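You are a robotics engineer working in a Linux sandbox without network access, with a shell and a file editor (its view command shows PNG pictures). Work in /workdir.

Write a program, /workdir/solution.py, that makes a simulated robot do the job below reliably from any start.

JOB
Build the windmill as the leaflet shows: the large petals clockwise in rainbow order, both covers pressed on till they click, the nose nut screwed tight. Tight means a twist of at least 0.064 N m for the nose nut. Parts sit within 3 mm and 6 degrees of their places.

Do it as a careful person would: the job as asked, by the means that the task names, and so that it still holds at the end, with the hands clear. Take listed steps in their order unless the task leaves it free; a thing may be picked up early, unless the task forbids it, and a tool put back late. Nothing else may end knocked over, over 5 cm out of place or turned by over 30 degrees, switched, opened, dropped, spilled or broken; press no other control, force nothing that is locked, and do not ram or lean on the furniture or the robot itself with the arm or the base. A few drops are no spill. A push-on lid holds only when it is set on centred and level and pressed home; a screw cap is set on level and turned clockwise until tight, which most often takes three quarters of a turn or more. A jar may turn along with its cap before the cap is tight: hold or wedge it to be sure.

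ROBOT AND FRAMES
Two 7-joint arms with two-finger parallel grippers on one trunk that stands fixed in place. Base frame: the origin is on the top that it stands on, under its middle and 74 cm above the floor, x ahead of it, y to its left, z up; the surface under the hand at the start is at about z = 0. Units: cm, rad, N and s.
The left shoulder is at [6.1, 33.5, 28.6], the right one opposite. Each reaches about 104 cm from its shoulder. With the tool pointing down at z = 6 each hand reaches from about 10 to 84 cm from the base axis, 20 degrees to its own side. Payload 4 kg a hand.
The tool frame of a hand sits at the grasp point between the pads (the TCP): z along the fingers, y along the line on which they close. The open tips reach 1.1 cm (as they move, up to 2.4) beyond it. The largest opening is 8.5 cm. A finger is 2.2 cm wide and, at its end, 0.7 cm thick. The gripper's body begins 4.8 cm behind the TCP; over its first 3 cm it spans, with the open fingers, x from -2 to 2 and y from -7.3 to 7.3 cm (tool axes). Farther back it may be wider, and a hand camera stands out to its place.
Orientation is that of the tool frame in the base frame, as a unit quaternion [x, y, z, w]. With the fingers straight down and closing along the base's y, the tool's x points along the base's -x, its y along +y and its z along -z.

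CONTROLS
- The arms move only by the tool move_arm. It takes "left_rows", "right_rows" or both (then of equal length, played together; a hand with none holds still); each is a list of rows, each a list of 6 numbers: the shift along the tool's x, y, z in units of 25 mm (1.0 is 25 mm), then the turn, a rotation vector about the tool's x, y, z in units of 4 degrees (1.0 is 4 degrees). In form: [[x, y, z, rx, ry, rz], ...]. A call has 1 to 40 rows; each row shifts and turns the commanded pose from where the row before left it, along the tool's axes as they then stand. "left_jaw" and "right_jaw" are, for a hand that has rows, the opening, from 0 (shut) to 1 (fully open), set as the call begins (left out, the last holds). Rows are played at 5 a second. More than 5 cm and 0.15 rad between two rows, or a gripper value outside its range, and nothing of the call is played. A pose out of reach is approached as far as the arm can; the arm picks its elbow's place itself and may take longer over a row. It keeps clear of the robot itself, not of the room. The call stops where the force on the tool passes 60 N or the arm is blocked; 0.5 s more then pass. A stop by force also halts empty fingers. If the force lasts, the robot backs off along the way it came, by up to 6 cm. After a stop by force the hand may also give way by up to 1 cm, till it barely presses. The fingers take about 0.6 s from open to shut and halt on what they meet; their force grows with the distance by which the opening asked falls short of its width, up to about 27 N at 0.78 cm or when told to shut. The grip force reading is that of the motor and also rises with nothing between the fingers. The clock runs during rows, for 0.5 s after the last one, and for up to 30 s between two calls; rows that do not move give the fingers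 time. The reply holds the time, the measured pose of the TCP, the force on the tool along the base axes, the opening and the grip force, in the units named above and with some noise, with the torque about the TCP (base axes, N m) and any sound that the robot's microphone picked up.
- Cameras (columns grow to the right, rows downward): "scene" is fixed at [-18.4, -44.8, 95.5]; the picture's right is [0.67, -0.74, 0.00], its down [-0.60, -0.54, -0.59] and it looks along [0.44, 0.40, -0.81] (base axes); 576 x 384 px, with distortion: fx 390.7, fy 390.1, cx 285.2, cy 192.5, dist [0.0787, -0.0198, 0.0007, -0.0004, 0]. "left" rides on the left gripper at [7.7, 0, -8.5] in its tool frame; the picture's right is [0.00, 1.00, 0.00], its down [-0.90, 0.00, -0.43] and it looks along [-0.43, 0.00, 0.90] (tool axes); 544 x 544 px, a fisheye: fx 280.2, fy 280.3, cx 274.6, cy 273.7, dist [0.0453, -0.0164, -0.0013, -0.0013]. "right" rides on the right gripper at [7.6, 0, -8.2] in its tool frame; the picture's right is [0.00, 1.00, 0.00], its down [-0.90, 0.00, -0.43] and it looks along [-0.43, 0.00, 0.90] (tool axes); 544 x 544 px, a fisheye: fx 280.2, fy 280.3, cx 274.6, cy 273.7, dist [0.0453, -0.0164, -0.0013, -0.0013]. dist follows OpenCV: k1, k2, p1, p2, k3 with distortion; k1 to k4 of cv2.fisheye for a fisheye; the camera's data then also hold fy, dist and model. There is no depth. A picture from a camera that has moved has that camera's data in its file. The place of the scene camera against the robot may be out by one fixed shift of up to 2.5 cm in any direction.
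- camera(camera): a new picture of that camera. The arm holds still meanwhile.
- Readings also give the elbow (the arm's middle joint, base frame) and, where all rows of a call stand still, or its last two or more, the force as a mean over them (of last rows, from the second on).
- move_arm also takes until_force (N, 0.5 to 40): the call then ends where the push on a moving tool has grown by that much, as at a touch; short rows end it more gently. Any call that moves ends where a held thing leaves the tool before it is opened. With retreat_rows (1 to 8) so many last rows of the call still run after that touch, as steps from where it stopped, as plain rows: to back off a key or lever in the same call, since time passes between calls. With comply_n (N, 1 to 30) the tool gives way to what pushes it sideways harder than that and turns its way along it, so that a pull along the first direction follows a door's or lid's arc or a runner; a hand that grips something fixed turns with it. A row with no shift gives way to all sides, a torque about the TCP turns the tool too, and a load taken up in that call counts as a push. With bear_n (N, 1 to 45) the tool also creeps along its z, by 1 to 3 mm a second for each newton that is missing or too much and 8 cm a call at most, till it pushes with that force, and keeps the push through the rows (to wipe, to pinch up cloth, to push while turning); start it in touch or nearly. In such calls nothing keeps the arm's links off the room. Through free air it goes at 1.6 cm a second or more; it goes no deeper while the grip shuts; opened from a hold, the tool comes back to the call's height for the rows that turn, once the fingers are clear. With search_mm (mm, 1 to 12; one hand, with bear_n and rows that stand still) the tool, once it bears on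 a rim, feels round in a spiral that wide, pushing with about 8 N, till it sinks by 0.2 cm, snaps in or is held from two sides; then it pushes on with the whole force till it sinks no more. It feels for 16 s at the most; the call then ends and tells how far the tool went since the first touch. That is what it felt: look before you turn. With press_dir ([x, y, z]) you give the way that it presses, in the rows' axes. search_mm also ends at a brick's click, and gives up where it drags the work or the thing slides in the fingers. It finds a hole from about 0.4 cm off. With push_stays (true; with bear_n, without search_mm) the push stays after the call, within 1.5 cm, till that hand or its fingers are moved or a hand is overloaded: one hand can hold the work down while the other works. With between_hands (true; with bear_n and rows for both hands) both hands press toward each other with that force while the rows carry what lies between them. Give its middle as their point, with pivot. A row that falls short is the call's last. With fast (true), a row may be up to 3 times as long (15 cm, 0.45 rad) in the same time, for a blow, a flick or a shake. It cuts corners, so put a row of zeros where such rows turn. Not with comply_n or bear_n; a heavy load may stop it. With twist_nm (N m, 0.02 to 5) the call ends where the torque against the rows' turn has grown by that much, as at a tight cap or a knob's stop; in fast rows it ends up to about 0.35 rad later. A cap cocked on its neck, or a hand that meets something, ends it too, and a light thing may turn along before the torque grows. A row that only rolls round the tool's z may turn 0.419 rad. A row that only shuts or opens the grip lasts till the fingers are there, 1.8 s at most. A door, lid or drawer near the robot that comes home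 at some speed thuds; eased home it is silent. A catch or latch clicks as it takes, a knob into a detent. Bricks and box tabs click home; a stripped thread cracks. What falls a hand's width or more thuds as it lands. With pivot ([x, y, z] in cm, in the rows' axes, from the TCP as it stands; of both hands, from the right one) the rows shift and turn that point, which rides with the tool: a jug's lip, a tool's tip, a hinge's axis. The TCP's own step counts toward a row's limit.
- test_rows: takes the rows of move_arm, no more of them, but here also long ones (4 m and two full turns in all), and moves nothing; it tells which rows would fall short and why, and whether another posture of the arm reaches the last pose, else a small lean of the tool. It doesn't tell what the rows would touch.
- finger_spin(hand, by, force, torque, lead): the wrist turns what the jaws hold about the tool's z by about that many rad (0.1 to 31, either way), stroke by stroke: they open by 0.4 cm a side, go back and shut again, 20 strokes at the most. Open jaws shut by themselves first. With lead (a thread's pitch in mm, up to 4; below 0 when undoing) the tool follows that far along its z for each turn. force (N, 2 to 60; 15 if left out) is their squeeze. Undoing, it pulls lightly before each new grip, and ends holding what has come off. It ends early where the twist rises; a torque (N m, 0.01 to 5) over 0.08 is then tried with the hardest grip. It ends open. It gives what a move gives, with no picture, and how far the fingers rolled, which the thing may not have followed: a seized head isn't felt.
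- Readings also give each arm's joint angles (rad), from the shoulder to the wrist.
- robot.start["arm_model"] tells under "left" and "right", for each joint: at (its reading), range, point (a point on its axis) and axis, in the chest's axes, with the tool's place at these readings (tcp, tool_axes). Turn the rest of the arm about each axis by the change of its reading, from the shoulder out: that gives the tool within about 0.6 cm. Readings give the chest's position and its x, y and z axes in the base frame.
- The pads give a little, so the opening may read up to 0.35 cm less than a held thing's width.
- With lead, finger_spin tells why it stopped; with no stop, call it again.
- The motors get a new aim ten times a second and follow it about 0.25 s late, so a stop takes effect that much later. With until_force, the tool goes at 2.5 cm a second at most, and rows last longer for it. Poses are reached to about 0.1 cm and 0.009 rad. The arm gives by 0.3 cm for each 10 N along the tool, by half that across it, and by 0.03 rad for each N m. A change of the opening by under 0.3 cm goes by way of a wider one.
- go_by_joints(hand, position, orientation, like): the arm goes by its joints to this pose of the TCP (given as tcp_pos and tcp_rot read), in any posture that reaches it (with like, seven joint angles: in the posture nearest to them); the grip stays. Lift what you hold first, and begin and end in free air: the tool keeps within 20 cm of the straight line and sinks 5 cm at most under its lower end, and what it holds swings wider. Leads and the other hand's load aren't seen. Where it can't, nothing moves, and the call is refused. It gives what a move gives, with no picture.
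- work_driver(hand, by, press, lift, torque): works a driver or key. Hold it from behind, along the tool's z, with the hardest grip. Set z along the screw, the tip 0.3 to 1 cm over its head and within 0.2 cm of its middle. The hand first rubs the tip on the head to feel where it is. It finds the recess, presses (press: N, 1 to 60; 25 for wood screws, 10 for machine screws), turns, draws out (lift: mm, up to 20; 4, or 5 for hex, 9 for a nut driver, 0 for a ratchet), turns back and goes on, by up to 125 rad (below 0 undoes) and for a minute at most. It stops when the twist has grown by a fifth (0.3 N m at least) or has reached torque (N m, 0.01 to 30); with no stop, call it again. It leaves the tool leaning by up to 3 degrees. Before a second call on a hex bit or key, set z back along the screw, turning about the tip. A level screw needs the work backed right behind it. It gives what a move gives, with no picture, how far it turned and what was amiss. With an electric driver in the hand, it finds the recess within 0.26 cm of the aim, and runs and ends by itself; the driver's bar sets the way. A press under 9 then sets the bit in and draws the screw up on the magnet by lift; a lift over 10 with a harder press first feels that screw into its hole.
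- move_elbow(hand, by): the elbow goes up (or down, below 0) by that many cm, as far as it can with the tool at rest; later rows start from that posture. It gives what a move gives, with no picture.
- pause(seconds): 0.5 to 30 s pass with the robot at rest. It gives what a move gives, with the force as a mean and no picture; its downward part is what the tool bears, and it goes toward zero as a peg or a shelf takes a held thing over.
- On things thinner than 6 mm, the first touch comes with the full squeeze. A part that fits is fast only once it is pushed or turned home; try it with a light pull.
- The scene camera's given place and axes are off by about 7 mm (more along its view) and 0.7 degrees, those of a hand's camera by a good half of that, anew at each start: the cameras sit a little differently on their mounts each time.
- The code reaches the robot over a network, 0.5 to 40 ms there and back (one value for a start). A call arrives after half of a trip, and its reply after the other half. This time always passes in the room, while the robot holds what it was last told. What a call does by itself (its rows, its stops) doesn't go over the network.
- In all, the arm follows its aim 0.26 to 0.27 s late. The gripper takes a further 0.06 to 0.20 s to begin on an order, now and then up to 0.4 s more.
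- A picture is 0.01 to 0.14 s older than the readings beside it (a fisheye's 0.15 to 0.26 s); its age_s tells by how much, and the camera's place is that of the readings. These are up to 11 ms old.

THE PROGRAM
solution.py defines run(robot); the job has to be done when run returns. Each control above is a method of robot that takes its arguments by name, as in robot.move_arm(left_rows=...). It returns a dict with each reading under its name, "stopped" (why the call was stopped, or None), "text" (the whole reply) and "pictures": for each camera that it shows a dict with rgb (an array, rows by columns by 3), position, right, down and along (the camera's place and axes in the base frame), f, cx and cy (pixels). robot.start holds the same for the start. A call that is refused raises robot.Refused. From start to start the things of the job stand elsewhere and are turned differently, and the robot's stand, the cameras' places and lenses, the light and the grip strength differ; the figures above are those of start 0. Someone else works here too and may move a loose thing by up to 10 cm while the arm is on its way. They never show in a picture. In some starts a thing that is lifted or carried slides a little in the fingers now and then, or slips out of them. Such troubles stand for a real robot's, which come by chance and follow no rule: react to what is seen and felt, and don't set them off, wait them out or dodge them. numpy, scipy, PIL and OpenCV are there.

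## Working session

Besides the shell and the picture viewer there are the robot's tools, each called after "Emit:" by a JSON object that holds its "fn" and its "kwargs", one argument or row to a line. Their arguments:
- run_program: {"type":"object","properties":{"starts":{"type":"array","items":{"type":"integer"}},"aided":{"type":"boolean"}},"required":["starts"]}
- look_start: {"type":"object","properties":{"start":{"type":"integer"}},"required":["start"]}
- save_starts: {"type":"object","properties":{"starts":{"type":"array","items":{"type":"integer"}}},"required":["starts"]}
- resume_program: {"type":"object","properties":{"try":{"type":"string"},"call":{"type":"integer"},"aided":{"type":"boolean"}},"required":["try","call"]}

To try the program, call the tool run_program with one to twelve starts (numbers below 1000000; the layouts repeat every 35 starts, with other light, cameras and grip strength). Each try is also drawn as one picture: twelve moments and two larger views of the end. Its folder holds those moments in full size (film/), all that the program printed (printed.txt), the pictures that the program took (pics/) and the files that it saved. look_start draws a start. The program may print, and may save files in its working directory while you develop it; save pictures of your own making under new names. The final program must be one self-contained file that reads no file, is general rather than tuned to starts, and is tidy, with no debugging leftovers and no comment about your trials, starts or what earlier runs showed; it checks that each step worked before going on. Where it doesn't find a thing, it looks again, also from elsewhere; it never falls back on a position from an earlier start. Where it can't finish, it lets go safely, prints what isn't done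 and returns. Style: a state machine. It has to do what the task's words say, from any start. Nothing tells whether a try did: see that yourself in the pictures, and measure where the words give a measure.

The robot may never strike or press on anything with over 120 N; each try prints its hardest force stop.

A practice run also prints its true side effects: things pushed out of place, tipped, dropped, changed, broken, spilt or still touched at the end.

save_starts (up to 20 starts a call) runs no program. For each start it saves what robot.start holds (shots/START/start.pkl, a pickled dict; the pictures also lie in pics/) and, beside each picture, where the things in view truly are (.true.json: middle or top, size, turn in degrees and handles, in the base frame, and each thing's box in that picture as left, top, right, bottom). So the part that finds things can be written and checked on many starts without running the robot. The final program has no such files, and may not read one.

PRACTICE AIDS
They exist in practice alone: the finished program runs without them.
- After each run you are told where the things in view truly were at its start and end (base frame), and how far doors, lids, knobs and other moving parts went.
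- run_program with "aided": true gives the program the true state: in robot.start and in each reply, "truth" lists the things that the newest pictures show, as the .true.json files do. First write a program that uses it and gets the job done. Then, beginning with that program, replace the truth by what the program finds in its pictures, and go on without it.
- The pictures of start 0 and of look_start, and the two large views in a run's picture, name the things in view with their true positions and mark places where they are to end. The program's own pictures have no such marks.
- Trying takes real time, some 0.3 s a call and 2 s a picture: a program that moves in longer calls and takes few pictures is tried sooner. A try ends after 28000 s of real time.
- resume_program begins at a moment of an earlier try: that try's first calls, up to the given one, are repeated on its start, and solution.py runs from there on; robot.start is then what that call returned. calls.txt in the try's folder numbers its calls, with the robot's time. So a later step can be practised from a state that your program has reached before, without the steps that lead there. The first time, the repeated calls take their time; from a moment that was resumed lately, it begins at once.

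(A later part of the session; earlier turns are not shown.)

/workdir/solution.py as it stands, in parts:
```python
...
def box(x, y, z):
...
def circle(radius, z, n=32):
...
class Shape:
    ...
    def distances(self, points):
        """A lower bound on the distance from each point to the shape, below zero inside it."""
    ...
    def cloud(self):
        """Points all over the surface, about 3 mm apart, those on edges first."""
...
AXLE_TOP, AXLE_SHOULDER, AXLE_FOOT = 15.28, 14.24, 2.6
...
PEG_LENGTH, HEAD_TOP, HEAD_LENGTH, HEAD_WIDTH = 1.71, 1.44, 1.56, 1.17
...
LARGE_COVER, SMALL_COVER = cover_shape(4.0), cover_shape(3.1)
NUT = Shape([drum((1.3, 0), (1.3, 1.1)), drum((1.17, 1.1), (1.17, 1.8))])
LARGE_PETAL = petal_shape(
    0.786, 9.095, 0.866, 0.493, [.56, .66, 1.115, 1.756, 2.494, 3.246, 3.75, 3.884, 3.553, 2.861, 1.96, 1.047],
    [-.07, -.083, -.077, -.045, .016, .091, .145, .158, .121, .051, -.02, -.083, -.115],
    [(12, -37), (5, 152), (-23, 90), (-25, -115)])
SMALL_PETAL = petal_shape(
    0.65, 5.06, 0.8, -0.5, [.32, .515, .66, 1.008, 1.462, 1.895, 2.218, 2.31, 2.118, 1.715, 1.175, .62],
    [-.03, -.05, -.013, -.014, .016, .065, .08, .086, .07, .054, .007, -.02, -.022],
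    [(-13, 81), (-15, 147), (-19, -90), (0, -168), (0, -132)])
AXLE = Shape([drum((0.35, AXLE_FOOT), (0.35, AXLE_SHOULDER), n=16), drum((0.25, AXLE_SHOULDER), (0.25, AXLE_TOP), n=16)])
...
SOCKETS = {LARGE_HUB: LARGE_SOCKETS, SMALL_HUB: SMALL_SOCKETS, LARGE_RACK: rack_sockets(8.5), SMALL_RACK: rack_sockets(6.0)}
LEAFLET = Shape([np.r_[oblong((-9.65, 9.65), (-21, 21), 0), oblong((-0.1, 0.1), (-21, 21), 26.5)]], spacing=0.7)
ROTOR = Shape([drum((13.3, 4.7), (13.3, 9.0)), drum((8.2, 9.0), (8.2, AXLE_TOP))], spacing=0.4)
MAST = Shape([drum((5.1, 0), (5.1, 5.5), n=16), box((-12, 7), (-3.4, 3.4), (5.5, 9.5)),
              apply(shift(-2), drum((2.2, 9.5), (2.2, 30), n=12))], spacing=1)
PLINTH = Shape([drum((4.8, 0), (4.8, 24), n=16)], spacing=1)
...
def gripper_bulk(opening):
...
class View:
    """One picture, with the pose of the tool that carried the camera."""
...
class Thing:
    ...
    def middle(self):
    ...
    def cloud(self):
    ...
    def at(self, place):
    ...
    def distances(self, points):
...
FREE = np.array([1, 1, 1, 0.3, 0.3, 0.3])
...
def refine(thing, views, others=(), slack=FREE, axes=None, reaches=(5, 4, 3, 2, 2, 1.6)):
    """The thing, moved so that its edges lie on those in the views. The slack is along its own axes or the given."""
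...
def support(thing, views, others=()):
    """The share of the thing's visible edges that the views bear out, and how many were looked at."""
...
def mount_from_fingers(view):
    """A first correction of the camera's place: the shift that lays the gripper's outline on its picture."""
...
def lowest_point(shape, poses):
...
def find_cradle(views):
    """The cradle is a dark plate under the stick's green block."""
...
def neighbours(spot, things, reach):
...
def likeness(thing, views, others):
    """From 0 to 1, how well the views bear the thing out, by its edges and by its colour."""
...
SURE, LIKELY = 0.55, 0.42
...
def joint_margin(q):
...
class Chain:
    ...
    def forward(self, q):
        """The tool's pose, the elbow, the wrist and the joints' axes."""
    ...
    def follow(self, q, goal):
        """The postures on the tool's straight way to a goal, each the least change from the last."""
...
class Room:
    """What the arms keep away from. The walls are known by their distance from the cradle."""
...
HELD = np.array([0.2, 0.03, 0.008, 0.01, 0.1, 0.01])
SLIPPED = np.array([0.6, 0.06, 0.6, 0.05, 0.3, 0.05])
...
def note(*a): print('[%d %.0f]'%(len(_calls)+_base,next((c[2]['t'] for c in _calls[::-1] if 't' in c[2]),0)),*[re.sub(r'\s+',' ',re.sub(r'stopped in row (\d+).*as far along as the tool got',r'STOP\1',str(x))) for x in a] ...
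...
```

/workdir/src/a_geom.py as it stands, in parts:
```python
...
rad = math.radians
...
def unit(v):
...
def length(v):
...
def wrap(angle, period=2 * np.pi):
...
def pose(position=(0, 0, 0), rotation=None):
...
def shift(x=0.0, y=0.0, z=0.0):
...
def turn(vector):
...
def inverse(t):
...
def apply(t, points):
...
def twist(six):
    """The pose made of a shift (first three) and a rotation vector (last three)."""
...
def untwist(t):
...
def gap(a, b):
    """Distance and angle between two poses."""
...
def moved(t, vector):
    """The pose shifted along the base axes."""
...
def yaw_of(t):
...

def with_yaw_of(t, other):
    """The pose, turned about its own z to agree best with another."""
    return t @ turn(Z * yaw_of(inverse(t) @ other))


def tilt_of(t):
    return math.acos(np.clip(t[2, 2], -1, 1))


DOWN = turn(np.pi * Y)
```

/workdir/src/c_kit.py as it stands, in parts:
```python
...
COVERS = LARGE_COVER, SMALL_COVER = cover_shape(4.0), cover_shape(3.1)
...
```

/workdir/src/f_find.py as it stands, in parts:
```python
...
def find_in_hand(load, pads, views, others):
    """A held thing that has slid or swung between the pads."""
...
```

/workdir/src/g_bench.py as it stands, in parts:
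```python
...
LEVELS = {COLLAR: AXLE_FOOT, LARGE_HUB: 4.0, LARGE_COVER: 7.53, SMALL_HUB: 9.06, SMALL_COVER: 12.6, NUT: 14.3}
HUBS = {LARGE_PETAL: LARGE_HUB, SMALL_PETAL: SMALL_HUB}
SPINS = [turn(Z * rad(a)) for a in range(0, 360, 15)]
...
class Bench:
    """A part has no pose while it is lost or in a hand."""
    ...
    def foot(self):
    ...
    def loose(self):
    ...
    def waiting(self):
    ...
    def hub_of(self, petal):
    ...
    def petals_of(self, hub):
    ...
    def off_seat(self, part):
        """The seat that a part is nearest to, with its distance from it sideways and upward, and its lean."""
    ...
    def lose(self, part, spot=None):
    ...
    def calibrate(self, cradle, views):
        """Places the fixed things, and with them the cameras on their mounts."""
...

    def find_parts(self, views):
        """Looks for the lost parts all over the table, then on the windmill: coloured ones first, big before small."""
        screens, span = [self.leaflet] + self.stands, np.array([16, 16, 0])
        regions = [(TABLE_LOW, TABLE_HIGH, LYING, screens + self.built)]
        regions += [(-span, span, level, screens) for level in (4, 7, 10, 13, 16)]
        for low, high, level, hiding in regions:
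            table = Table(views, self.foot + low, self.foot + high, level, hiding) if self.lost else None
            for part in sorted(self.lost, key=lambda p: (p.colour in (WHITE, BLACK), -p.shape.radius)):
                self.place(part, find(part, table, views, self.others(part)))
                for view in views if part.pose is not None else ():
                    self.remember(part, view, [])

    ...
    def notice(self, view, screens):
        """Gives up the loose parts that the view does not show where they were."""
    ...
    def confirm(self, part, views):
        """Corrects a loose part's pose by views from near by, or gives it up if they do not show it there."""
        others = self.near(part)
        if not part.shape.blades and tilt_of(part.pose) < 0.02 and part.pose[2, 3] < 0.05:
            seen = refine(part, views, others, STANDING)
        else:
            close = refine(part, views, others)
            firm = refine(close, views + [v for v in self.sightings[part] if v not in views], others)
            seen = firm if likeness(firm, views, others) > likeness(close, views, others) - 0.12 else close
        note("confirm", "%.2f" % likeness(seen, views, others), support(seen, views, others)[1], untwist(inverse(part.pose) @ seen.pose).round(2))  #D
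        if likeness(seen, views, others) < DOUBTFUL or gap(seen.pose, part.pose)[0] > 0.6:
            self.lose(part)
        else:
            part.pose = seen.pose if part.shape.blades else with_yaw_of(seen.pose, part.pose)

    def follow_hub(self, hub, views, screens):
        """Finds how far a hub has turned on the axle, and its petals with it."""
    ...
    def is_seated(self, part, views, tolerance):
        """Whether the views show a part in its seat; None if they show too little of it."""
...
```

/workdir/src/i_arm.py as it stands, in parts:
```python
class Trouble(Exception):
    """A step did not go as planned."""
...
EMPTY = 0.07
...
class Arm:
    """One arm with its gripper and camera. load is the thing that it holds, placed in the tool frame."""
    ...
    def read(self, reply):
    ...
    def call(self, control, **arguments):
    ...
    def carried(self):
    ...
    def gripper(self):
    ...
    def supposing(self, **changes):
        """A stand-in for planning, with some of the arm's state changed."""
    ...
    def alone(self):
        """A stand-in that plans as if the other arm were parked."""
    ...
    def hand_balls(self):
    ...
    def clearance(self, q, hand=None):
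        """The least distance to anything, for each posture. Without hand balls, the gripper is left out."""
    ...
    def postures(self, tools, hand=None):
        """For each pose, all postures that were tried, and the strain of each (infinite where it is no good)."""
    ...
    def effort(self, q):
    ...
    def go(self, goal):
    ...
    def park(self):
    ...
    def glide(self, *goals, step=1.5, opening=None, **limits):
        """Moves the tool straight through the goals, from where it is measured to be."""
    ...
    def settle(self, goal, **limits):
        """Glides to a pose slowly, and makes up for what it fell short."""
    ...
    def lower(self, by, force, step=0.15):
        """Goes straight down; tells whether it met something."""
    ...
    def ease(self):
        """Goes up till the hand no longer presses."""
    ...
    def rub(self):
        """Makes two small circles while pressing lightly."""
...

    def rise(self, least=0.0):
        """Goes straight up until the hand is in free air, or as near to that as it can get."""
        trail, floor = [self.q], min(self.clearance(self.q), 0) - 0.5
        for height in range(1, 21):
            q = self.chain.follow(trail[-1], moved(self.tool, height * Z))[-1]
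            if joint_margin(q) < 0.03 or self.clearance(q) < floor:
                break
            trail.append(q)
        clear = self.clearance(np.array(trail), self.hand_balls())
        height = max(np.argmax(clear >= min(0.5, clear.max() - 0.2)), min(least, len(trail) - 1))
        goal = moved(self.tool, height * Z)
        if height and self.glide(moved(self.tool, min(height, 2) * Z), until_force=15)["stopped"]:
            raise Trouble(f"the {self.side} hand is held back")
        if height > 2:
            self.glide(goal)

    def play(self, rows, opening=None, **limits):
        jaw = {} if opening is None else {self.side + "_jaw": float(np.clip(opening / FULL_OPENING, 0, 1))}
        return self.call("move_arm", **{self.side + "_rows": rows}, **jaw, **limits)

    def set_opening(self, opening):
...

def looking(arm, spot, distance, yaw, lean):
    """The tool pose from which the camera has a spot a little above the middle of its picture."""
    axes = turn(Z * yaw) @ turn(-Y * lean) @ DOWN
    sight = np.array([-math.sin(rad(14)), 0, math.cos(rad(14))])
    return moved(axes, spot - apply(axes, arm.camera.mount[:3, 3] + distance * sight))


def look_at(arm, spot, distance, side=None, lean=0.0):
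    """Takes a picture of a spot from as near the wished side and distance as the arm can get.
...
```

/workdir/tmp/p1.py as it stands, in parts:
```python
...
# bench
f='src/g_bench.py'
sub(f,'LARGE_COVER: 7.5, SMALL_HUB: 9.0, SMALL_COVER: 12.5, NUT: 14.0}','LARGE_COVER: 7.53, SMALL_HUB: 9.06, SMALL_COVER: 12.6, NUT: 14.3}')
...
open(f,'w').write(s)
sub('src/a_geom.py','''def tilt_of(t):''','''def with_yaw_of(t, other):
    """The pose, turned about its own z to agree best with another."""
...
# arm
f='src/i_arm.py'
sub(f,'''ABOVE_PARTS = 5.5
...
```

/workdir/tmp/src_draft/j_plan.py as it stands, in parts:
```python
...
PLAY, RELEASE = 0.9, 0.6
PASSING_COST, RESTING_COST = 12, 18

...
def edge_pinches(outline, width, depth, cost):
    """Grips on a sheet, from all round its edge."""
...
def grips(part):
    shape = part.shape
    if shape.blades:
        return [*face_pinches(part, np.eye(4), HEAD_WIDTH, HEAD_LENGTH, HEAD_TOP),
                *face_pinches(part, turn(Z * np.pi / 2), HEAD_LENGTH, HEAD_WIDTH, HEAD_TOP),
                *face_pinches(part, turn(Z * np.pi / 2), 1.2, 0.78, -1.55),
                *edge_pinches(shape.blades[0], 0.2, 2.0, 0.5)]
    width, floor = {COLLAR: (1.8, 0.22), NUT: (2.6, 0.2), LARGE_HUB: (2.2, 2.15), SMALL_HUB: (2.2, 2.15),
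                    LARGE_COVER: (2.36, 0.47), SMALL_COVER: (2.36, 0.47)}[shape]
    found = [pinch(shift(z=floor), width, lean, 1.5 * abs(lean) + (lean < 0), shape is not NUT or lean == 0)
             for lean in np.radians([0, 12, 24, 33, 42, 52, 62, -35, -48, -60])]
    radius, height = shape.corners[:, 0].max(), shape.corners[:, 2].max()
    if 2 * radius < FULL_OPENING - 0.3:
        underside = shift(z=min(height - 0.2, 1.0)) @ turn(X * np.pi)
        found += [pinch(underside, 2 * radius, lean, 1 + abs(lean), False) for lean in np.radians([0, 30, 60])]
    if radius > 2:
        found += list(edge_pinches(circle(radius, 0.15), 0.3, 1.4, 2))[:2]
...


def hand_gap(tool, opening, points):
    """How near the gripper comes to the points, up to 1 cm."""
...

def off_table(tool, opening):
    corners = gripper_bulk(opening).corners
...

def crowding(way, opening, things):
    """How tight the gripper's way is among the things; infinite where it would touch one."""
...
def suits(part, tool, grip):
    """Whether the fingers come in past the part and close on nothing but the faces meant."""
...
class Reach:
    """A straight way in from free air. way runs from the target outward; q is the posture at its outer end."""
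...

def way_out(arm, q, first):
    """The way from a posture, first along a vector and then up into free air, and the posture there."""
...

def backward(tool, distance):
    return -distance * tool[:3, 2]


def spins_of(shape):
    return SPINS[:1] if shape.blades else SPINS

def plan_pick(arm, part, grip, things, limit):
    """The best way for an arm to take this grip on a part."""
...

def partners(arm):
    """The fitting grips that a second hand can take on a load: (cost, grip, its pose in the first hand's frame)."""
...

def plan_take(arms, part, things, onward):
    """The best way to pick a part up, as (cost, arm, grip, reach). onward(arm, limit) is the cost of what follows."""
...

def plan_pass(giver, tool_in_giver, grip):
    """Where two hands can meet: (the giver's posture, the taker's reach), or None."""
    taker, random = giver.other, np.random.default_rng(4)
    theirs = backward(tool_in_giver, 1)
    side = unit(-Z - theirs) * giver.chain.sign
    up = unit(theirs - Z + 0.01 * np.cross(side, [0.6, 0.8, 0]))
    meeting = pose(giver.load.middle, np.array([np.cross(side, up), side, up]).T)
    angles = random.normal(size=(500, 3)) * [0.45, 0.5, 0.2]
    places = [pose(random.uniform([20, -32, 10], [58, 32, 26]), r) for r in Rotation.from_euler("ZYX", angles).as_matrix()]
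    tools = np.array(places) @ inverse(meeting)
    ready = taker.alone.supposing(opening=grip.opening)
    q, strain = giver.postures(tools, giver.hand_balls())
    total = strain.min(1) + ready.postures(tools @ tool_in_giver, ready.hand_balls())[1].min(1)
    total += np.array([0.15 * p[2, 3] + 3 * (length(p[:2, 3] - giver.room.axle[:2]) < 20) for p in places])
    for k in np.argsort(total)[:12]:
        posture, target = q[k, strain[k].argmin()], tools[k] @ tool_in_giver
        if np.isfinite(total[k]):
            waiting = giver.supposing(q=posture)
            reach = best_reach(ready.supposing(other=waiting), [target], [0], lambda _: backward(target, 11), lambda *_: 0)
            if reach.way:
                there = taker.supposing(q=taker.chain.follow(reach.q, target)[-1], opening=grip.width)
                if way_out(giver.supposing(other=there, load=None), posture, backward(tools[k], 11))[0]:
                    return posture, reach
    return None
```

```bash
cd /workdir && cat > tmp/p2.py <<'E'
def sub(f,a,b,n=1):
    s=open(f).read(); assert s.count(a)==1,(f,a,s.count(a)); open(f,'w').write(s.replace(a,b))
def between(f,a,b,new):
    s=open(f).read(); i=s.index(a); j=s.index(b,i) if b else len(s); open(f,'w').write(s[:i]+new+s[j:])
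between('src/a_geom.py','def with_yaw_of','def tilt_of','')
sub('src/g_bench.py','seen.pose if part.shape.blades else with_yaw_of(seen.pose, part.pose)','seen.pose')
sub('src/g_bench.py','''    def find_parts(self, views):''','''    def find_in_seat(self, part, views):
        """Looks whether a lost part has ended where it belongs."""
        fits = [refine(part.at(seat), views, self.others(), FREE / 3) for seat in self.seats(part)[:8]]
        marks = [likeness(fit, views, self.others()) for fit in fits]
        note("in seat?", np.round(marks, 2))  #D
        if max(marks) > LIKELY:
            self.place(part, fits[np.argmax(marks)].pose)

    def find_parts(self, views):''')
f='src/i_arm.py'
between(f,'    def rise(','    def play(','''    def _straight(self, direction, most):
        """The postures, 1 cm apart, through which the arm has room to take the tool in a direction."""
        trail, floor = [self.q], min(self.clearance(self.q), 0) - 0.5
        for far in range(1, most + 1):
            q = self.chain.follow(trail[-1], moved(self.tool, far * direction))[-1]
            if joint_margin(q) < 0.03 or self.clearance(q) < floor:
                break
            trail.append(q)
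        return np.array(trail)

    def back_off(self, by):
        far = len(self._straight(backward(self.tool, 1), by)) - 1
        if far:
            self.glide(self.tool @ shift(z=-far))

    def rise(self, least=0):
        """Goes straight up until the hand is in free air, or as near to that as it can get."""
        clear = self.clearance(self._straight(Z, 20), self.hand_balls())
        height = max(np.argmax(clear >= min(0.5, clear.max() - 0.2)), min(least, len(clear) - 1))
        goal = moved(self.tool, height * Z)
        if height and self.glide(moved(self.tool, min(height, 2) * Z), until_force=15)["stopped"]:
            raise Trouble(f"the {self.side} hand is held back")
        if height > 2:
            self.glide(goal)

''')
sub(f,'''def looking(arm''','''def backward(tool, distance):
    return -distance * tool[:3, 2]


def looking(arm''')
f='src/j_plan.py'
between(f,'def backward(','def spins_of','')
between(f,'def off_table','def crowding','''def above_table(tool, opening):
    """How much lower the gripper could go before it is too near the table."""
    corners = gripper_bulk(opening).corners
    return (apply(tool, corners)[:, 2] - np.where(corners[:, 2] > -1, 0.08, 0.6)).min()


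''')
between(f,'def way_out','def spins_of','''def has_room(arm, trail):
    return joint_margin(trail).min() > 0.05 and arm.clearance(trail).min() > -0.5


def way_out(arm, q, first):
    """The way from a posture, first along a vector and then up into free air, and the posture there."""
    hand = arm.hand_balls()
    way, trail = [arm.chain.forward(q)[0]], [q]
    for step in [first] + [3 * Z] * 6:
        way.append(moved(way[-1], step))
        trail = arm.chain.follow(trail[-1], way[-1])
        if not has_room(arm, trail):
            break
        if arm.clearance(trail[-1], hand) > 0.5:
            return way, trail[-1]
    return None, None


def best_reach(arm, tools, costs, steps, hindrance, limit=np.inf):
    """The cheapest of these tool poses that the arm can get to. hindrance(way) adds to a pose's cost.

    steps(tool) gives two shifts: the first of the way out, and one that the arm must have room for as well."""
    best = Reach(limit)
    if not len(tools):
        return best
    q, strain = arm.postures(tools)
    total = strain + 0.3 * arm.effort(q) + np.asarray(costs)[:, None]
    for k in np.argsort(total.min(1)):
        if total[k].min() >= best.cost:
            break
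        first, also = steps(tools[k])
        hindered = hindrance([tools[k], moved(tools[k], first)])
        for j in np.argsort(total[k])[:5]:
            if total[k, j] + hindered >= best.cost:
                break
            way, outer = way_out(arm, q[k, j], first)
            if way and has_room(arm, arm.chain.follow(q[k, j], moved(tools[k], also))):
                best = Reach(total[k, j] + hindered, k, way, outer)
    return best


''')
between(f,'def plan_pick','def partners','''def swept(part, shifts):
    """Points that a part passes as it is shifted from one of these offsets to the next."""
    line = [p for a, b in zip(shifts, shifts[1:]) for p in np.linspace(a, b, int(length(b - a) / 0.3) + 2)]
    return (part.cloud[::4] + np.array(line)[:, None]).reshape(-1, 3)


def is_covered(part, things, start=Z):
    """Whether the windmill's petals are in the way of lifting a part straight up."""
    above = [t for t in things if t.shape is ROTOR or t.shape in HUBS and t.pose[2, 3] > max(5, part.middle[2] + 2)]
    lifted = swept(part, [start, start + 8 * Z])
    return any(t.distances(lifted).min() < 0.15 for t in neighbours(part.middle + start, above, part.shape.radius + 6))


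def first_lift(part, things):
    """The shift after which a part can go straight up: out from under the petals, if it lies there."""
    if not is_covered(part, things):
        return 0.5 * Z
    axle = next(t for t in things if t.shape is AXLE)
    out = unit((part.middle - axle.middle) * [1, 1, 0])
    for far, angle, height in itertools.product((3, 6, 10, 14), (0, 0.7, -0.7, 1.3, -1.3), (0.5, 1.2, 2.7)):
        aside = apply(turn(Z * angle), far * out) + height * Z
        if not is_covered(part, things, aside):
            passed = swept(part, [height * Z, aside])
            if all(t.distances(passed).min() > 0.1 for t in neighbours(part.middle, things, far + part.shape.radius)):
                return aside
    return 0.5 * Z


def plan_pick(arm, part, grip, things, lift, limit):
    """The best way for an arm to take this grip on a part."""
    tools = [part.pose @ spin @ grip.pose for spin in spins_of(part.shape)]
    tools = [t for t in tools if min(above_table(t, grip.opening), above_table(t, grip.width)) > 0]

    def hindrance(way):
        if not suits(part, way[0], grip):
            return np.inf
        way_up = [moved(way[0], offset) for offset in (0 * Z, lift[2] * Z, lift, lift + 6 * Z)]
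        return crowding(way, grip.opening, things) + crowding(way_up, grip.width, things) / 4

    costs = [grip.cost + 0.8 * (1 + t[2, 2]) for t in tools]
    return best_reach(arm.supposing(opening=grip.opening), tools, costs, lambda t: (backward(t, 8), lift + 3 * Z),
                      hindrance, limit)


def plan_take(arms, part, things, onward):
    """The best way to pick a part up, as (cost, arm, grip, reach). onward(arm, limit) is the cost of what follows."""
    best, lift = (np.inf, None, None, None), first_lift(part, things)
    for grip, arm in itertools.product(sorted(grips(part), key=lambda g: (not g.fitting, g.cost)), arms):
        idle = arm.alone
        reach = plan_pick(idle, part, grip, things, lift, best[0])
        if reach.way:
            loaded = idle.supposing(load=part.at(inverse(grip.pose)), grip=grip, opening=grip.width)
            cost = reach.cost + onward(loaded, best[0] - reach.cost)
            if cost < best[0]:
                best = (cost, arm, grip, reach)
    return best


def plan_put(arm, seats, costs, things, height, limit):
    """The best way to bring a load straight down from a height into one of the seats, and the empty hand out."""
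    width, tools = arm.grip.width, np.array(seats) @ inverse(arm.load.pose)

    def hindrance(way):
        way_back = [way[0], way[0] @ shift(z=-RETREAT)]
        return (crowding(way, width, things) + crowding(way_back, width + RELEASE, things)) / 2

    return best_reach(arm, tools, costs, lambda t: (height * Z, backward(t, 4)), hindrance, limit)


def gates_of(shape):
    """The heights above its seat at which a part may catch: a socket's mouth, the axle's tip and its shoulder."""
    if shape in HUBS:
        return [PEG_LENGTH]
    return [height - LEVELS[shape] for height in (AXLE_TOP, AXLE_SHOULDER) if height > LEVELS[shape]]


def plan_insert(arm, part, bench, limit, leeway=0.0):
    if not arm.grip.fitting:
        return Reach(limit)
    seats = [moved(seat, leeway * Z) for seat in bench.seats(part)]
    return plan_put(arm, seats, np.zeros(len(seats)), bench.others(part), max(gates_of(part.shape)[0] + 3, 6), limit)


def free_spots(part, bench, near):
    """Spots on the table with room for a part, well away from the windmill, as (cost, spot)."""
    spots = box(np.arange(14, 62, 3), bench.foot[1] + np.arange(-51, 52, 3), [1])
    room = np.min([t.distances(spots) - 4 * (t.shape in (LEAFLET, PLINTH, MAST)) for t in bench.others(part)], 0)
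    room = np.minimum(room, length(spots[:, :2] - bench.foot[:2]) - 18) - part.shape.radius
    costs = 0.08 * length(spots - near) + np.maximum(4.5 - room, 0) + 30 * np.maximum(1.5 - room, 0)
    return [(costs[k], spots[k]) for k in np.argsort(costs)[:6]]


def resting_places(arm, spots):
    """Poses in which a load may be let go over these spots, and their costs. The last resort is as it is held."""
    shape, seats, costs = arm.load.shape, [], []
    rests = [(8 * (k > 0), rest) for k, rest in enumerate(shape.rests)] + [(AS_HELD_COST, DOWN @ arm.load.pose)]
    for awkward, rest in rests:
        rest = moved(rest, -apply(rest, shape.middle) * [1, 1, 0] - lowest_point(shape, rest) * Z)
        fall = max(-above_table(rest @ inverse(arm.load.pose), arm.grip.width + RELEASE), 0)
        for (cost, spot), spin in itertools.product(spots, SPINS[::2]) if fall < 0.3 or awkward == AS_HELD_COST else ():
            seats.append(shift(*spot[:2], fall) @ spin @ rest)
            costs.append(cost + awkward + 4 * fall)
    return seats, np.array(costs)


def is_handy(grip, shape):
    """Whether this is the usual grip on a part that lies on the table."""
    return {LARGE_PETAL: grip.width == HEAD_WIDTH, SMALL_PETAL: grip.width == BLADE_GRIP}.get(shape, grip.fitting)


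''')
s=open(f).read()
i=s.rindex('def plan_take('); j=s.index('def plan_pass(')
s=s[:i]+s[j:]
s=s.replace('PASSING_COST, RESTING_COST = 12, 18','BLADE_GRIP, RETREAT = 0.2, 7\nPASSING_COST, RESTING_COST, AS_HELD_COST = 12, 18, 14').replace('edge_pinches(shape.blades[0], 0.2,','edge_pinches(shape.blades[0], BLADE_GRIP,')
open(f,'w').write(s)
between(f,'def plan_pass(',None,'''def plan_pass(giver, tool_in_giver, grip):
    """Where two hands can meet: (the giver's posture, the taker's reach), or None."""
    taker, random = giver.other, giver.random
    theirs = backward(tool_in_giver, 1)
    side = unit(-Z - theirs) * giver.chain.sign
    up = unit(theirs - Z + 0.01 * np.cross(side, [0.6, 0.8, 0]))
    meeting = pose(giver.load.middle, np.array([np.cross(side, up), side, up]).T)
    turns = Rotation.from_euler("ZYX", random.normal(size=(500, 3)) * [0.45, 0.5, 0.2]).as_matrix()
    places = [pose(random.uniform([20, -32, 10], [58, 32, 26]), r) for r in turns]
    tools = np.array(places) @ inverse(meeting)
    ready = taker.alone.supposing(opening=grip.opening)
    q, strain = giver.postures(tools, giver.hand_balls())
    total = strain.min(1) + ready.postures(tools @ tool_in_giver, ready.hand_balls())[1].min(1)
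    total += np.array([0.15 * p[2, 3] + 3 * (length(p[:2, 3] - giver.room.axle[:2]) < 20) for p in places])
    for k in np.argsort(total)[:12]:
        posture, target = q[k, strain[k].argmin()], tools[k] @ tool_in_giver
        if np.isfinite(total[k]):
            facing = ready.supposing(other=giver.supposing(q=posture))
            reach = best_reach(facing, [target], [0], lambda t: (backward(t, 11), 0 * Z), lambda way: 0)
            if reach.way:
                there = taker.supposing(q=taker.chain.follow(reach.q, target)[-1], opening=grip.width)
                if way_out(giver.supposing(other=there, load=None), posture, backward(tools[k], 11))[0]:
                    return posture, reach
    return None
''')
E
python3 tmp/p2.py && cat > src/k_job.py <<'E'


# ----------------------------------------------------------------------------------------------
# The job, as a state machine
# ----------------------------------------------------------------------------------------------

ATTEMPTS = 12
NUT_TWIST, NUT_PITCH_MM = 0.08, 0.8
PROBES = [np.zeros(3)] * 2 + [circle(r, 0, 6)[k] for r in (0.14, 0.28) for k in (0, 2, 4, 5, 1, 3)]


class State(enum.Enum):
    """Each state is the method of Job with its name, which returns the next state."""

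    (SURVEY, CHOOSE, SEARCH, PICK, DECIDE, HAND_OVER, LAY_DOWN, INSERT, PRESS, TIGHTEN, LET_GO, INSPECT,
     RECOVER, FINISH) = range(14)


class Job:
    def __init__(self, robot):
        self.robot, self.bench, self.room = robot, Bench(), Room()
        self.arms = left, right = Arm(robot, "left", self.room), Arm(robot, "right", self.room)
        left.other, right.other = right, left
        self.random = np.random.default_rng(5)
        self.part = self.arm = self.reach = self.seat = None
        self.clearing, self.clear_of_rotor = False, set()
        self.attempts, self.searches = collections.Counter(), collections.Counter()
        self.failed_grips = []
        self.setbacks = self.passes = 0
        self.nut_turned = 0.0

    def run(self, state=State.SURVEY):
        while state:
            try:
                state = getattr(self, state.name.lower())()
            except Exception as trouble:  # whatever goes wrong, the hands must let go and get clear
                print(f"{self.part.name if self.part else 'survey'}: {trouble}")
                self.attempts[self.part] += 1
                self.setbacks += 1
                if state is State.FINISH:
                    return
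                state = State.RECOVER if self.attempts[self.part] < ATTEMPTS else State.FINISH

    # Looking

    def screens(self, arm):
        """What may hide things from an arm's camera, besides its own gripper."""
        return [arm.other.gripper] + [a.carried for a in self.arms if a.load]

    def look(self, arm):
        view = arm.look()
        self.bench.notice(view, self.screens(arm))
        return view

    def look_round(self, variation):
        """Pictures of the whole table, and of the axle from near by."""
        views = []
        for arm in self.arms:
            arm.other.park()
            s = arm.chain.sign
            for x, y, z, distance, side, lean in ((10, 36, 0, 40, 120, -10), (-12, 34, 0, 38, 60, -10),
                                                  (-10, 4, 0, 38, 30, -10), (0, 0, 9, 20, 70, 20), (0, 0, 9, 20, -70, 20)):
                dx, dy, more_side, more_lean = variation * self.random.uniform([-9, -9, -70, 0], [9, 9, 70, 35])
                spot = self.room.axle + [x + dx, s * y + dy, z * (1 - variation)]
                views.append(look_at(arm, spot, distance, rad(s * side + more_side), rad(lean + more_lean)))
        return [view for view in views if view]

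    def look_near(self, arm, spot, distance, lean):
        """Pictures of a spot from three sides."""
        arm.other.park()
        views = [look_at(arm, spot, distance, rad(side), rad(lean)) for side in (-100, 0, 100)]
        return [view for view in views if view]

    def survey(self):
        views = [View(self.robot.start, arm.camera) for arm in self.arms]
        for view in views:
            mount_from_fingers(view)
        cradle = find_cradle(views)
        for arm in self.arms:
            if not cradle:
                spot = self.random.uniform([25, 0, 0], [40, 25 * arm.chain.sign, 0])
                views += self.look_near(arm, spot, 45, 0)
                cradle = find_cradle(views)
        if not cradle:
            raise Trouble("the cradle is not in sight")
        self.room.axle = cradle.pose[:3, 3]
        views += self.look_round(0)
        self.bench.calibrate(cradle, views)
        self.room.axle, self.room.leaflet = self.bench.foot, self.bench.leaflet.pose
        self.bench.find_parts(views)
        return State.CHOOSE

    def sought(self):
        """The lost parts that are needed now, or that have not yet been looked for twice."""
        return [p for p in self.bench.lost if p is self.part or self.searches[p] < 2]

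    def search(self):
        """Looks for a lost part: round the place where it was last seen, else all over."""
        bench, part = self.bench, self.sought()[0]
        spot = bench.last_seen.pop(part, None)
        self.searches[part] += 1
        if spot is None:
            views = self.look_round(1)
        else:
            arm = min(self.arms, key=lambda a: abs(length(spot - a.chain.shoulder) - 45))
            views = self.look_near(arm, spot * [1, 1, 0], 30, 15)
        for view in views:
            bench.notice(view, [])
        lost = bench.lost
        if self.part in lost:
            bench.find_in_seat(self.part, views)
        bench.find_parts(views)
        self.clear_of_rotor -= set(lost)
        for found in set(lost) - set(bench.lost):
            self.searches[found] = 0
            note("found", found.name, found.middle, np.round(tilt_of(found.pose), 2))  #D
        if self.part.pose is None and part is self.part and spot is None:
            raise Trouble("it is not in sight")
        if self.part.pose is not None and self.part.shape not in (*COVERS, NUT):
            seat, aside, above, lean = bench.off_seat(self.part)
            if max(aside, above) < 0.35 and lean < 0.15:
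                self.build_in(seat)
        return State.CHOOSE

    def surroundings(self, arm):
        return neighbours(arm.carried.middle, self.bench.others(), 20) + [arm.other.gripper]

    def check_hold(self, arm, view):
        """Measures how the load sits in the fingers, with the other hand's camera too if it has slid.

        Tells whether the hold is good enough to build the part in."""
        load, others, pads = arm.carried, self.surroundings(arm), arm.tool @ shift(z=1.6)
        snug = -0.5 < arm.opening - arm.grip.width < 0.35
        if support(load, [view], others)[1] < max(0.7 * support(load, [view], [])[1], 25):
            note("hold hidden", snug)  #D
            return snug
        sight = apply(inverse(pads), view.eye)
        axes = pads @ turn(Y * math.atan2(sight[0], sight[2]))
        held = refine(load, [view], others, HELD * [1, 1, 1, 1, 1 if load.shape is not NUT else 0.01, 1], axes)
        mark = likeness(held, [view], others)
        slid = likeness(refine(load, [view], others, SLIPPED, axes), [view], others) > mark + 0.2
        distance, angle = gap(pads, held.pose @ inverse(load.pose) @ pads)
        note("hold", np.round([mark, distance, angle], 2), slid, arm.opening)  #D
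        if mark > LIKELY and distance < 0.25 and angle < 0.14 and not slid:
            arm.load = held.at(inverse(arm.tool) @ held.pose)
            return snug
        across = math.atan2(*arm.tool[1::-1, 1]) - math.atan2(*(arm.other.chain.shoulder - load.middle)[1::-1])
        second = look_at(arm.other, load.middle, 22, wrap(across, np.pi) + np.pi, rad(45))
        arm.other.park()
        return self.find_hold(arm, [view, second] if second else [view]) and snug

    def find_hold(self, arm, views):
        """Finds the load anew between the pads; tells whether it did."""
        others = self.surroundings(arm)[:-1] + [arm.gripper]
        seen = find_in_hand(arm.carried, arm.tool @ shift(z=1.6), views, others)
        note("find_hold", len(views), "%.2f" % likeness(seen, views, others), untwist(inverse(arm.tool @ shift(z=1.6)) @ seen.pose @ inverse(arm.carried.pose) @ arm.tool @ shift(z=1.6)).round(2))  #D
        if likeness(seen, views, others) < DOUBTFUL:
            return False
        arm.load = seen.at(inverse(arm.tool) @ seen.pose)
        return seen.shape is not NUT or not arm.grip.fitting or tilt_of(DOWN @ arm.load.pose) < 0.1

    # Planning

    def with_rotor(self, things):
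        return things + [Thing("rotor", ROTOR, None, self.bench.axle.pose)]

    def in_the_way(self, part):
        """Whether the part would be hard to pick up once the large petals are on."""
        things = self.bench.others(part)
        if length(part.middle[:2] - self.bench.foot[:2]) > 30:
            return False
        if is_covered(part, self.with_rotor(things)):
            return True
        now, later = (plan_take(self.arms, part, t, lambda *_: 0)[0] for t in (things, self.with_rotor(things)))
        return later > now + 3

    def plan(self, part, clearing):
        """Chooses the arm and the grip for a part by all that is to follow; tells whether there is a way."""
        bench, things, spots = self.bench, self.bench.others(part), free_spots(part, self.bench, part.middle)

        def onward(arm, limit):
            failures = sum(p is part and side == arm.side and sum(gap(grip, arm.grip.pose) * np.array([1, 4])) < 1.5
                           for p, side, grip in self.failed_grips)
            limit -= 2 * failures ** 2
            cost = limit if clearing else plan_insert(arm, part, bench, limit).cost
            if cost > PASSING_COST and not clearing:
                cost = min([cost] + [PASSING_COST + entry[0] for entry in partners(arm)])
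            detour = 0 if clearing else RESTING_COST
            if cost > detour:
                cost = detour + plan_put(arm, *resting_places(arm, spots), things, 6, cost - detour).cost
            return cost + 2 * failures ** 2 if cost < limit - 1e-6 else np.inf

        cost, arm, grip, reach = plan_take(self.arms, part, things, onward)
        if arm:
            self.part, self.clearing, self.arm, self.reach, arm.grip = part, clearing, arm, reach, grip
            note("PLAN", part.name, "clearing" * clearing, arm.side, "cost %.1f" % cost, "w", grip.width, "dir", (-grip.pose[:3, 2]).round(2), part.middle.round(0))  #D
        return arm is not None

    def choose(self):
        """The next part in the leaflet's order, after any that the large petals would shut in."""
        bench = self.bench
        if not bench.waiting:
            return State.FINISH
        self.part = bench.waiting[0]
        if self.sought():
            return State.SEARCH
        for part in bench.loose[1:] if self.part.shape is LARGE_PETAL else ():
            if part not in self.clear_of_rotor and self.attempts[part] < 4 and self.in_the_way(part):
                if self.plan(part, clearing=True):
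                    return State.PICK
            self.clear_of_rotor.add(part)
        if not self.plan(self.part, clearing=False):
            bench.lose(self.part)
            raise Trouble("there is no way to pick it up")
        return State.PICK

    # Handling

    def pick(self):
        arm, part, bench, way = self.arm, self.part, self.bench, self.reach.way
        held, nearby = inverse(way[0]) @ part.pose, neighbours(part.middle, bench.loose, 20)
        self.setbacks = self.passes = 0
        self.failed_grips.append((part, arm.side, arm.grip.pose))
        arm.other.park()
        arm.set_opening(arm.grip.opening)
        arm.go(self.reach.q)
        views = [self.look(arm)]
        if not set(nearby) & set(bench.lost):
            arm.glide(*way[-2:0:-1], way[0] @ shift(z=-3), until_force=10)
            views.append(self.look(arm))
        if part.pose is not None:
            bench.confirm(part, views)
        if set(nearby) & set(bench.lost):
            raise Trouble("something is no longer where it was")
        place, lift = part.pose, first_lift(part, bench.others(part))
        seat, aside, above, _ = bench.off_seat(part) if part.shape in (*COVERS, NUT) else (None, np.inf, 0, 0)
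        bench.lose(part)
        self.take(arm, place, held)
        if aside < 0.4 and above < 0.8 and arm.grip.fitting:
            self.seat, arm.heard = seat, ""
            return State.TIGHTEN if part.shape is NUT else State.PRESS
        if lift[:2].any():
            arm.glide(moved(arm.tool, lift[2] * Z), moved(arm.tool, lift), until_force=6)
        arm.rise(5)
        return State.DECIDE

    def take(self, arm, place, held):
        """Moves in on the part and shuts the fingers, which centre and square it between them."""
        target = place @ inverse(held)
        arm.glide(target @ shift(z=-1.8), until_force=8)
        arm.settle(target, until_force=6)
        if gap(arm.tool, target)[0] > 0.25:
            raise Trouble("the fingers met something on their way in")
        error = untwist(inverse(arm.tool) @ target) * [1, 0, 1, 0, 1, 0]
        arm.set_opening(0)
        note("shut", arm.opening, "of", arm.grip.width)  #D
        if not max(arm.grip.width - 0.45, EMPTY) < arm.opening < arm.grip.width + 0.3:
            arm.set_opening(max(arm.grip.opening, arm.opening + RELEASE))
            raise Trouble("the fingers did not close on it as they should")
        arm.load = self.part.at(twist(error) @ held)

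    def release(self, arm, by=RELEASE, back=RETREAT):
        width, arm.load = max(arm.grip.width, arm.opening if arm.load else 0), None
        arm.set_opening(width + by)
        arm.back_off(back)

    def decide(self):
        """With the part in hand: on to its seat, to the other hand, or back onto the table."""
        arm = self.arm
        if not self.check_hold(arm, self.look(arm)) or self.clearing or self.setbacks > 1:
            return State.LAY_DOWN
        limit = np.inf if self.passes else PASSING_COST + 3
        self.reach = plan_insert(arm.alone, self.part, self.bench, limit, leeway=0.25)
        if self.reach.way:
            return State.INSERT
        return State.HAND_OVER if self.passes < 2 else State.LAY_DOWN

    def hand_over(self):
        giver, taker, part = self.arm, self.arm.other, self.part
        offers = []
        for cost, grip, relative in partners(giver)[:10]:
            loaded = taker.alone.supposing(load=part.at(inverse(grip.pose)), grip=grip, opening=grip.width)
            offers.append((cost + plan_insert(loaded, part, self.bench, PASSING_COST).cost, grip, relative))
        for _, taker.grip, relative in sorted(offers, key=lambda offer: offer[0])[:4]:
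            meeting = plan_pass(giver, relative, taker.grip)
            if meeting:
                break
        else:
            return State.LAY_DOWN
        (posture, reach), held = meeting, inverse(relative) @ giver.load.pose
        self.passes += 1
        giver.go(posture)
        taker.set_opening(taker.grip.opening)
        taker.go(reach.q)
        taker.glide(*reach.way[-2:0:-1], giver.carried.pose @ inverse(held) @ shift(z=-4), until_force=10)
        views = [giver.look(), taker.look()]
        expected, others = giver.carried, [giver.gripper, taker.gripper]
        seen = find_in_hand(expected, giver.tool @ shift(z=1.6), views, others)
        note("pass", "%.2f" % likeness(seen, views, others), untwist(inverse(expected.pose) @ seen.pose).round(2))  #D
        if likeness(seen, views, others) < DOUBTFUL:
            raise Trouble("it is not seen between the hands")
        giver.load = seen.at(inverse(giver.tool) @ seen.pose)
        if hand_gap(inverse(giver.tool) @ seen.pose @ inverse(held), taker.grip.opening,
                    gripper_bulk(giver.opening).cloud) < 0.1 or gap(expected.pose, seen.pose)[1] > 0.3:
            raise Trouble("it has slid too far for the other hand")
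        self.take(taker, seen.pose, held)
        self.arm = taker
        self.release(giver, PLAY, 11)
        giver.park()
        return State.DECIDE

    def lay_down(self):
        """Lays the part on a free stretch of the table, so that it is easy to pick up again."""
        arm, part, bench = self.arm, self.part, self.bench
        self.attempts[part] += 1
        seats, costs = resting_places(arm, free_spots(part, bench, arm.carried.middle))
        costs += self.setbacks * self.random.random(len(costs))
        for _ in range(8):
            reach = plan_put(arm.alone, seats, costs, bench.others(), 6, np.inf)
            if not reach.way:
                raise Trouble("there is no place to lay it down")
            seat = seats[reach.choice]
            stable = any(length(seat[2, :3] - rest[2, :3]) < 0.05 for rest in part.shape.rests)
            if not stable or plan_take(self.arms, part.at(seat), self.with_rotor(bench.others()),
                                       lambda a, _: 0 if is_handy(a.grip, part.shape) else np.inf)[0] < 3:
                break
            costs[reach.choice] += 5
        arm.other.park()
        arm.go(reach.q)
        arm.glide(*reach.way[-2:0:-1], moved(reach.way[0], 1.5 * Z), until_force=4)
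        arm.glide(moved(reach.way[0], -0.1 * Z), step=0.2, until_force=2.5)
        place = arm.carried.pose
        note("rest", stable, untwist(inverse(seat) @ place).round(2))  #D
        bench.place(part, moved(place, -lowest_point(part.shape, place) * Z))
        if not stable or gap(place, seat)[0] > 0.3:
            bench.lose(part)
        self.clear_of_rotor.add(part)
        self.release(arm)
        self.look(arm)
        arm.rise()
        return State.CHOOSE if self.attempts[part] < ATTEMPTS else State.FINISH

    # Building

    def over_seat(self, height, aside=0 * Z):
        """The tool pose that holds the part at a height above its seat."""
        return moved(self.seat @ inverse(self.arm.load.pose), height * Z + aside)

    @property
    def height(self):
        return (self.arm.carried.pose - self.seat)[2, 3]

    def pass_gate(self, gate, centre):
        """Feels for the way past a place where the part may catch. Gives the offset at which it went through."""
        for probe in PROBES:
            self.arm.settle(self.over_seat(gate + 0.3, centre + probe), until_force=6)
            reply = self.arm.glide(self.over_seat(gate - 0.45, centre + probe), step=0.15, until_force=4)
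            note("gate", np.round(gate, 2), np.round(centre + probe, 2)[:2], reply["stopped"], untwist(inverse(self.seat) @ self.arm.carried.pose).round(2))  #D
            if not reply["stopped"] or self.part.shape is NUT and self.height < gate - 0.25:
                return centre + probe
            gate = max(gate, self.height - 0.1)
        raise Trouble("it does not go in")

    def insert(self):
        """Threads the part onto the axle, or sets it into its socket, and takes it down to its seat."""
        arm, part, bench, reach = self.arm, self.part, self.bench, self.reach
        gates, self.seat = gates_of(part.shape), bench.seats(part)[reach.choice]
        arm.other.park()
        arm.go(reach.q)
        hover = self.over_seat(gates[0] + 1)
        arm.glide(*[t for t in reach.way[-2:0:-1] if t[2, 3] > hover[2, 3] + 1], hover, until_force=8)
        view = self.look(arm)
        if not self.check_hold(arm, view):
            raise Trouble("it sits badly in the fingers")
        if part.shape in HUBS:
            bench.follow_hub(bench.hub_of(part), [view], self.screens(arm))
            self.seat = bench.seats(part)[reach.choice]
        distance, angle = gap(hover, self.over_seat(gates[0] + 1))
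        if distance > 0.8 or angle > 0.2:
            raise Trouble("it or its seat has shifted")
        arm.heard, aside = "", 0 * Z
        for gate in gates:
            aside = self.pass_gate(gate, aside)
        enough, most = {LARGE_PETAL: (0.3, 0.9), SMALL_PETAL: (0.3, 0.9), NUT: (0.75, 0.75),
                        LARGE_COVER: (0.9, 1.3), SMALL_COVER: (0.9, 1.3)}.get(part.shape, (0.3, 2))
        for _ in range(4):
            if self.height > 1.5:
                arm.glide(self.over_seat(0.9, aside), step=0.5, until_force=6)
            arm.glide(self.over_seat(-0.3, aside), step=0.15, until_force=4)
            note("down", untwist(inverse(self.seat) @ arm.carried.pose).round(2), arm.force, arm.heard)  #D
            if self.height < enough:
                break
            arm.rub()
        if self.height > most:
            raise Trouble("it does not go down into its seat")
        return State.TIGHTEN if part.shape is NUT else State.PRESS if part.shape in COVERS else State.LET_GO

    def press(self):
        """Presses a cover on till it clicks: first as it is held, then with the fingertips on its plate."""
        arm = self.arm
        self.bench.lose(self.part, self.seat[:3, 3])
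        arm.load = None
        for force, gripping in ((10, True), (18, True), (18, False), (30, False), (40, False)):
            if "snap" in arm.heard:
                break
            if not gripping:
                arm.set_opening(arm.grip.width + RELEASE)
                arm.lower(1.2, 4)
            arm.rub()
            arm.lower(1 + force / 12, force, step=0.2)
            note("press", force, arm.tool[2, 3], arm.force, arm.heard)  #D
            arm.ease()
        return State.LET_GO

    def tighten(self):
        """Screws the nut on till the twist rises, and tries once more to make sure that it turns no further."""
        arm, stops = self.arm, 0
        lowest = self.over_seat(0)[2, 3]
        self.bench.lose(self.part, self.seat[:3, 3])
        arm.load = None
        for _ in range(12):
            reply = arm.call("finger_spin", hand=arm.side, by=9, force=20, torque=NUT_TWIST, lead=NUT_PITCH_MM)
            self.nut_turned += reply["fingers rolled"]
            stops = stops + 1 if "twist" in (reply["stopped"] or "") else 0
            note("spin", reply["fingers rolled"], reply["stopped"], arm.tool[:3, 3] - self.bench.foot, arm.heard)  #D
            if stops > 1 and reply["fingers rolled"] < 0.4:
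                return State.LET_GO
            if stops and self.nut_turned < 12:
                arm.call("finger_spin", hand=arm.side, by=-self.nut_turned - 1, force=20, lead=-NUT_PITCH_MM)
                self.nut_turned = stops = 0
            arm.settle(shift(*self.seat[:2, 3], max(arm.tool[2, 3], lowest)) @ turn(Z * yaw_of(arm.tool @ DOWN)) @ DOWN,
                       until_force=6)
        raise Trouble("it does not get tight")

    def build_in(self, seat):
        self.bench.build_in(self.part, seat)
        if len(self.bench.built) > 2:
            self.room.rotor_top = max(p.cloud[:, 2].max() for p in self.bench.built)

    def let_go(self):
        """Leaves the part in its seat and looks at it. Before a cover goes on, and at the end, all is inspected."""
        arm, part, bench = self.arm, self.part, self.bench
        arm.ease()
        self.build_in(self.seat)
        self.release(arm)
        view = self.look(arm)
        if part.shape in SOCKETS or part.shape in HUBS:
            bench.follow_hub(part if part.shape in SOCKETS else bench.hub_of(part), [view], [])
        seated = "snap" in arm.heard if part.shape in COVERS else bench.is_seated(part, [view], 0.55)
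        arm.rise()
        return State.CHOOSE if seated and bench.waiting and bench.waiting[0].shape not in COVERS else State.INSPECT

    def inspect(self):
        """Looks from three sides whether the uppermost parts are in their seats; one that is not counts as lost."""
        part, bench = self.part, self.bench
        views = self.look_near(self.arm, np.r_[bench.foot[:2], part.middle[2]], 22, 35)
        hub = bench.hub_of(part) if part.shape in HUBS else part if part.shape in SOCKETS else None
        if hub:
            bench.follow_hub(hub, views, [])
        for self.part in bench.petals_of(hub) if part.shape in HUBS else [part]:
            if bench.is_seated(self.part, views, 0.35) is False:
                bench.lose(self.part)
                raise Trouble("it is not in its seat")
        if part.shape in COVERS:
            print(f"{part.name}: it is down in its seat, but no click was heard")
        return State.CHOOSE

    # When things go wrong, and the end

    def recover(self):
        """Gets both hands into free air, the empty one first."""
        for arm in self.arms:
            if arm.has_dropped:
                self.bench.lose(self.part, arm.carried.middle)
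                arm.load = None
        for arm in sorted(self.arms, key=lambda a: a.load is not None):
            arm.ease()
            if not arm.load and (arm.other.load or arm.clearance(arm.q, arm.hand_balls()) < 0):
                arm.set_opening(max(arm.opening + RELEASE, 2))
                arm.back_off(RETREAT)
            arm.rise(3 if arm.load else 0)
        if any(arm.load for arm in self.arms):
            return State.DECIDE
        return State.CHOOSE if self.bench.fixtures else State.SURVEY

    def set_down(self):
        """The last resort with a part in hand: straight down till it touches something."""
        self.arm.lower(max(lowest_point(self.part.shape, self.arm.carried.pose), 0.1), 3, step=0.5)
        self.release(self.arm)
        self.arm.rise()

    def finish(self):
        """Lets go of what is still held, takes the hands away and tells what is not done."""
        for step in (self.recover, self.lay_down, self.set_down):
            with contextlib.suppress(Trouble):
                if step == self.recover or any(arm.load for arm in self.arms):
                    step()
        for arm in self.arms:
            with contextlib.suppress(Trouble):
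                arm.park()
        missing = ", ".join(part.name for part in self.bench.waiting)
        print(f"Not built in: {missing}." if missing else "The windmill is built.")


def run(robot):
    Job(robot).run()
E
cat > build.py <<'E'
import glob,sys
parts=sorted(glob.glob('/workdir/src/*.py'))
extra=sys.argv[1:]
s=''.join(open(p).read() for p in parts+extra)
if not extra: s=''.join(l for l in s.splitlines(True) if not l.rstrip().endswith('#D'))
compile(s,'solution.py','exec'); open('/workdir/solution.py','w').write(s); print(len(s.splitlines()),'lines')
E
python3 build.py; awk 'length>120 && !/#D/ {print FILENAME": "FNR": "length}' src/*.py; python3 -m pyflakes solution.py 2>&1 | head; python3 -c "
import pickle
L=pickle.load(open('runs/013_start16/log.pkl','rb'))
print([{k:v for k,v in c[2].items() if not k.startswith(('left','right','chest','text','truth'))} for c in L['calls'] if c[0]=='finger_spin'][-2:])"
```

```text
2401 lines
src/k_job.py: 62: 123
python3.13: No module named pyflakes
[{'stopped': None, 't': 1399.5, 'fingers rolled': 9.006, 'strokes': 4}, {'stopped': 'the twist at the wrist rose to the torque asked for', 't': 1412.3, 'fingers rolled': 0.035, 'strokes': 2}]
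```

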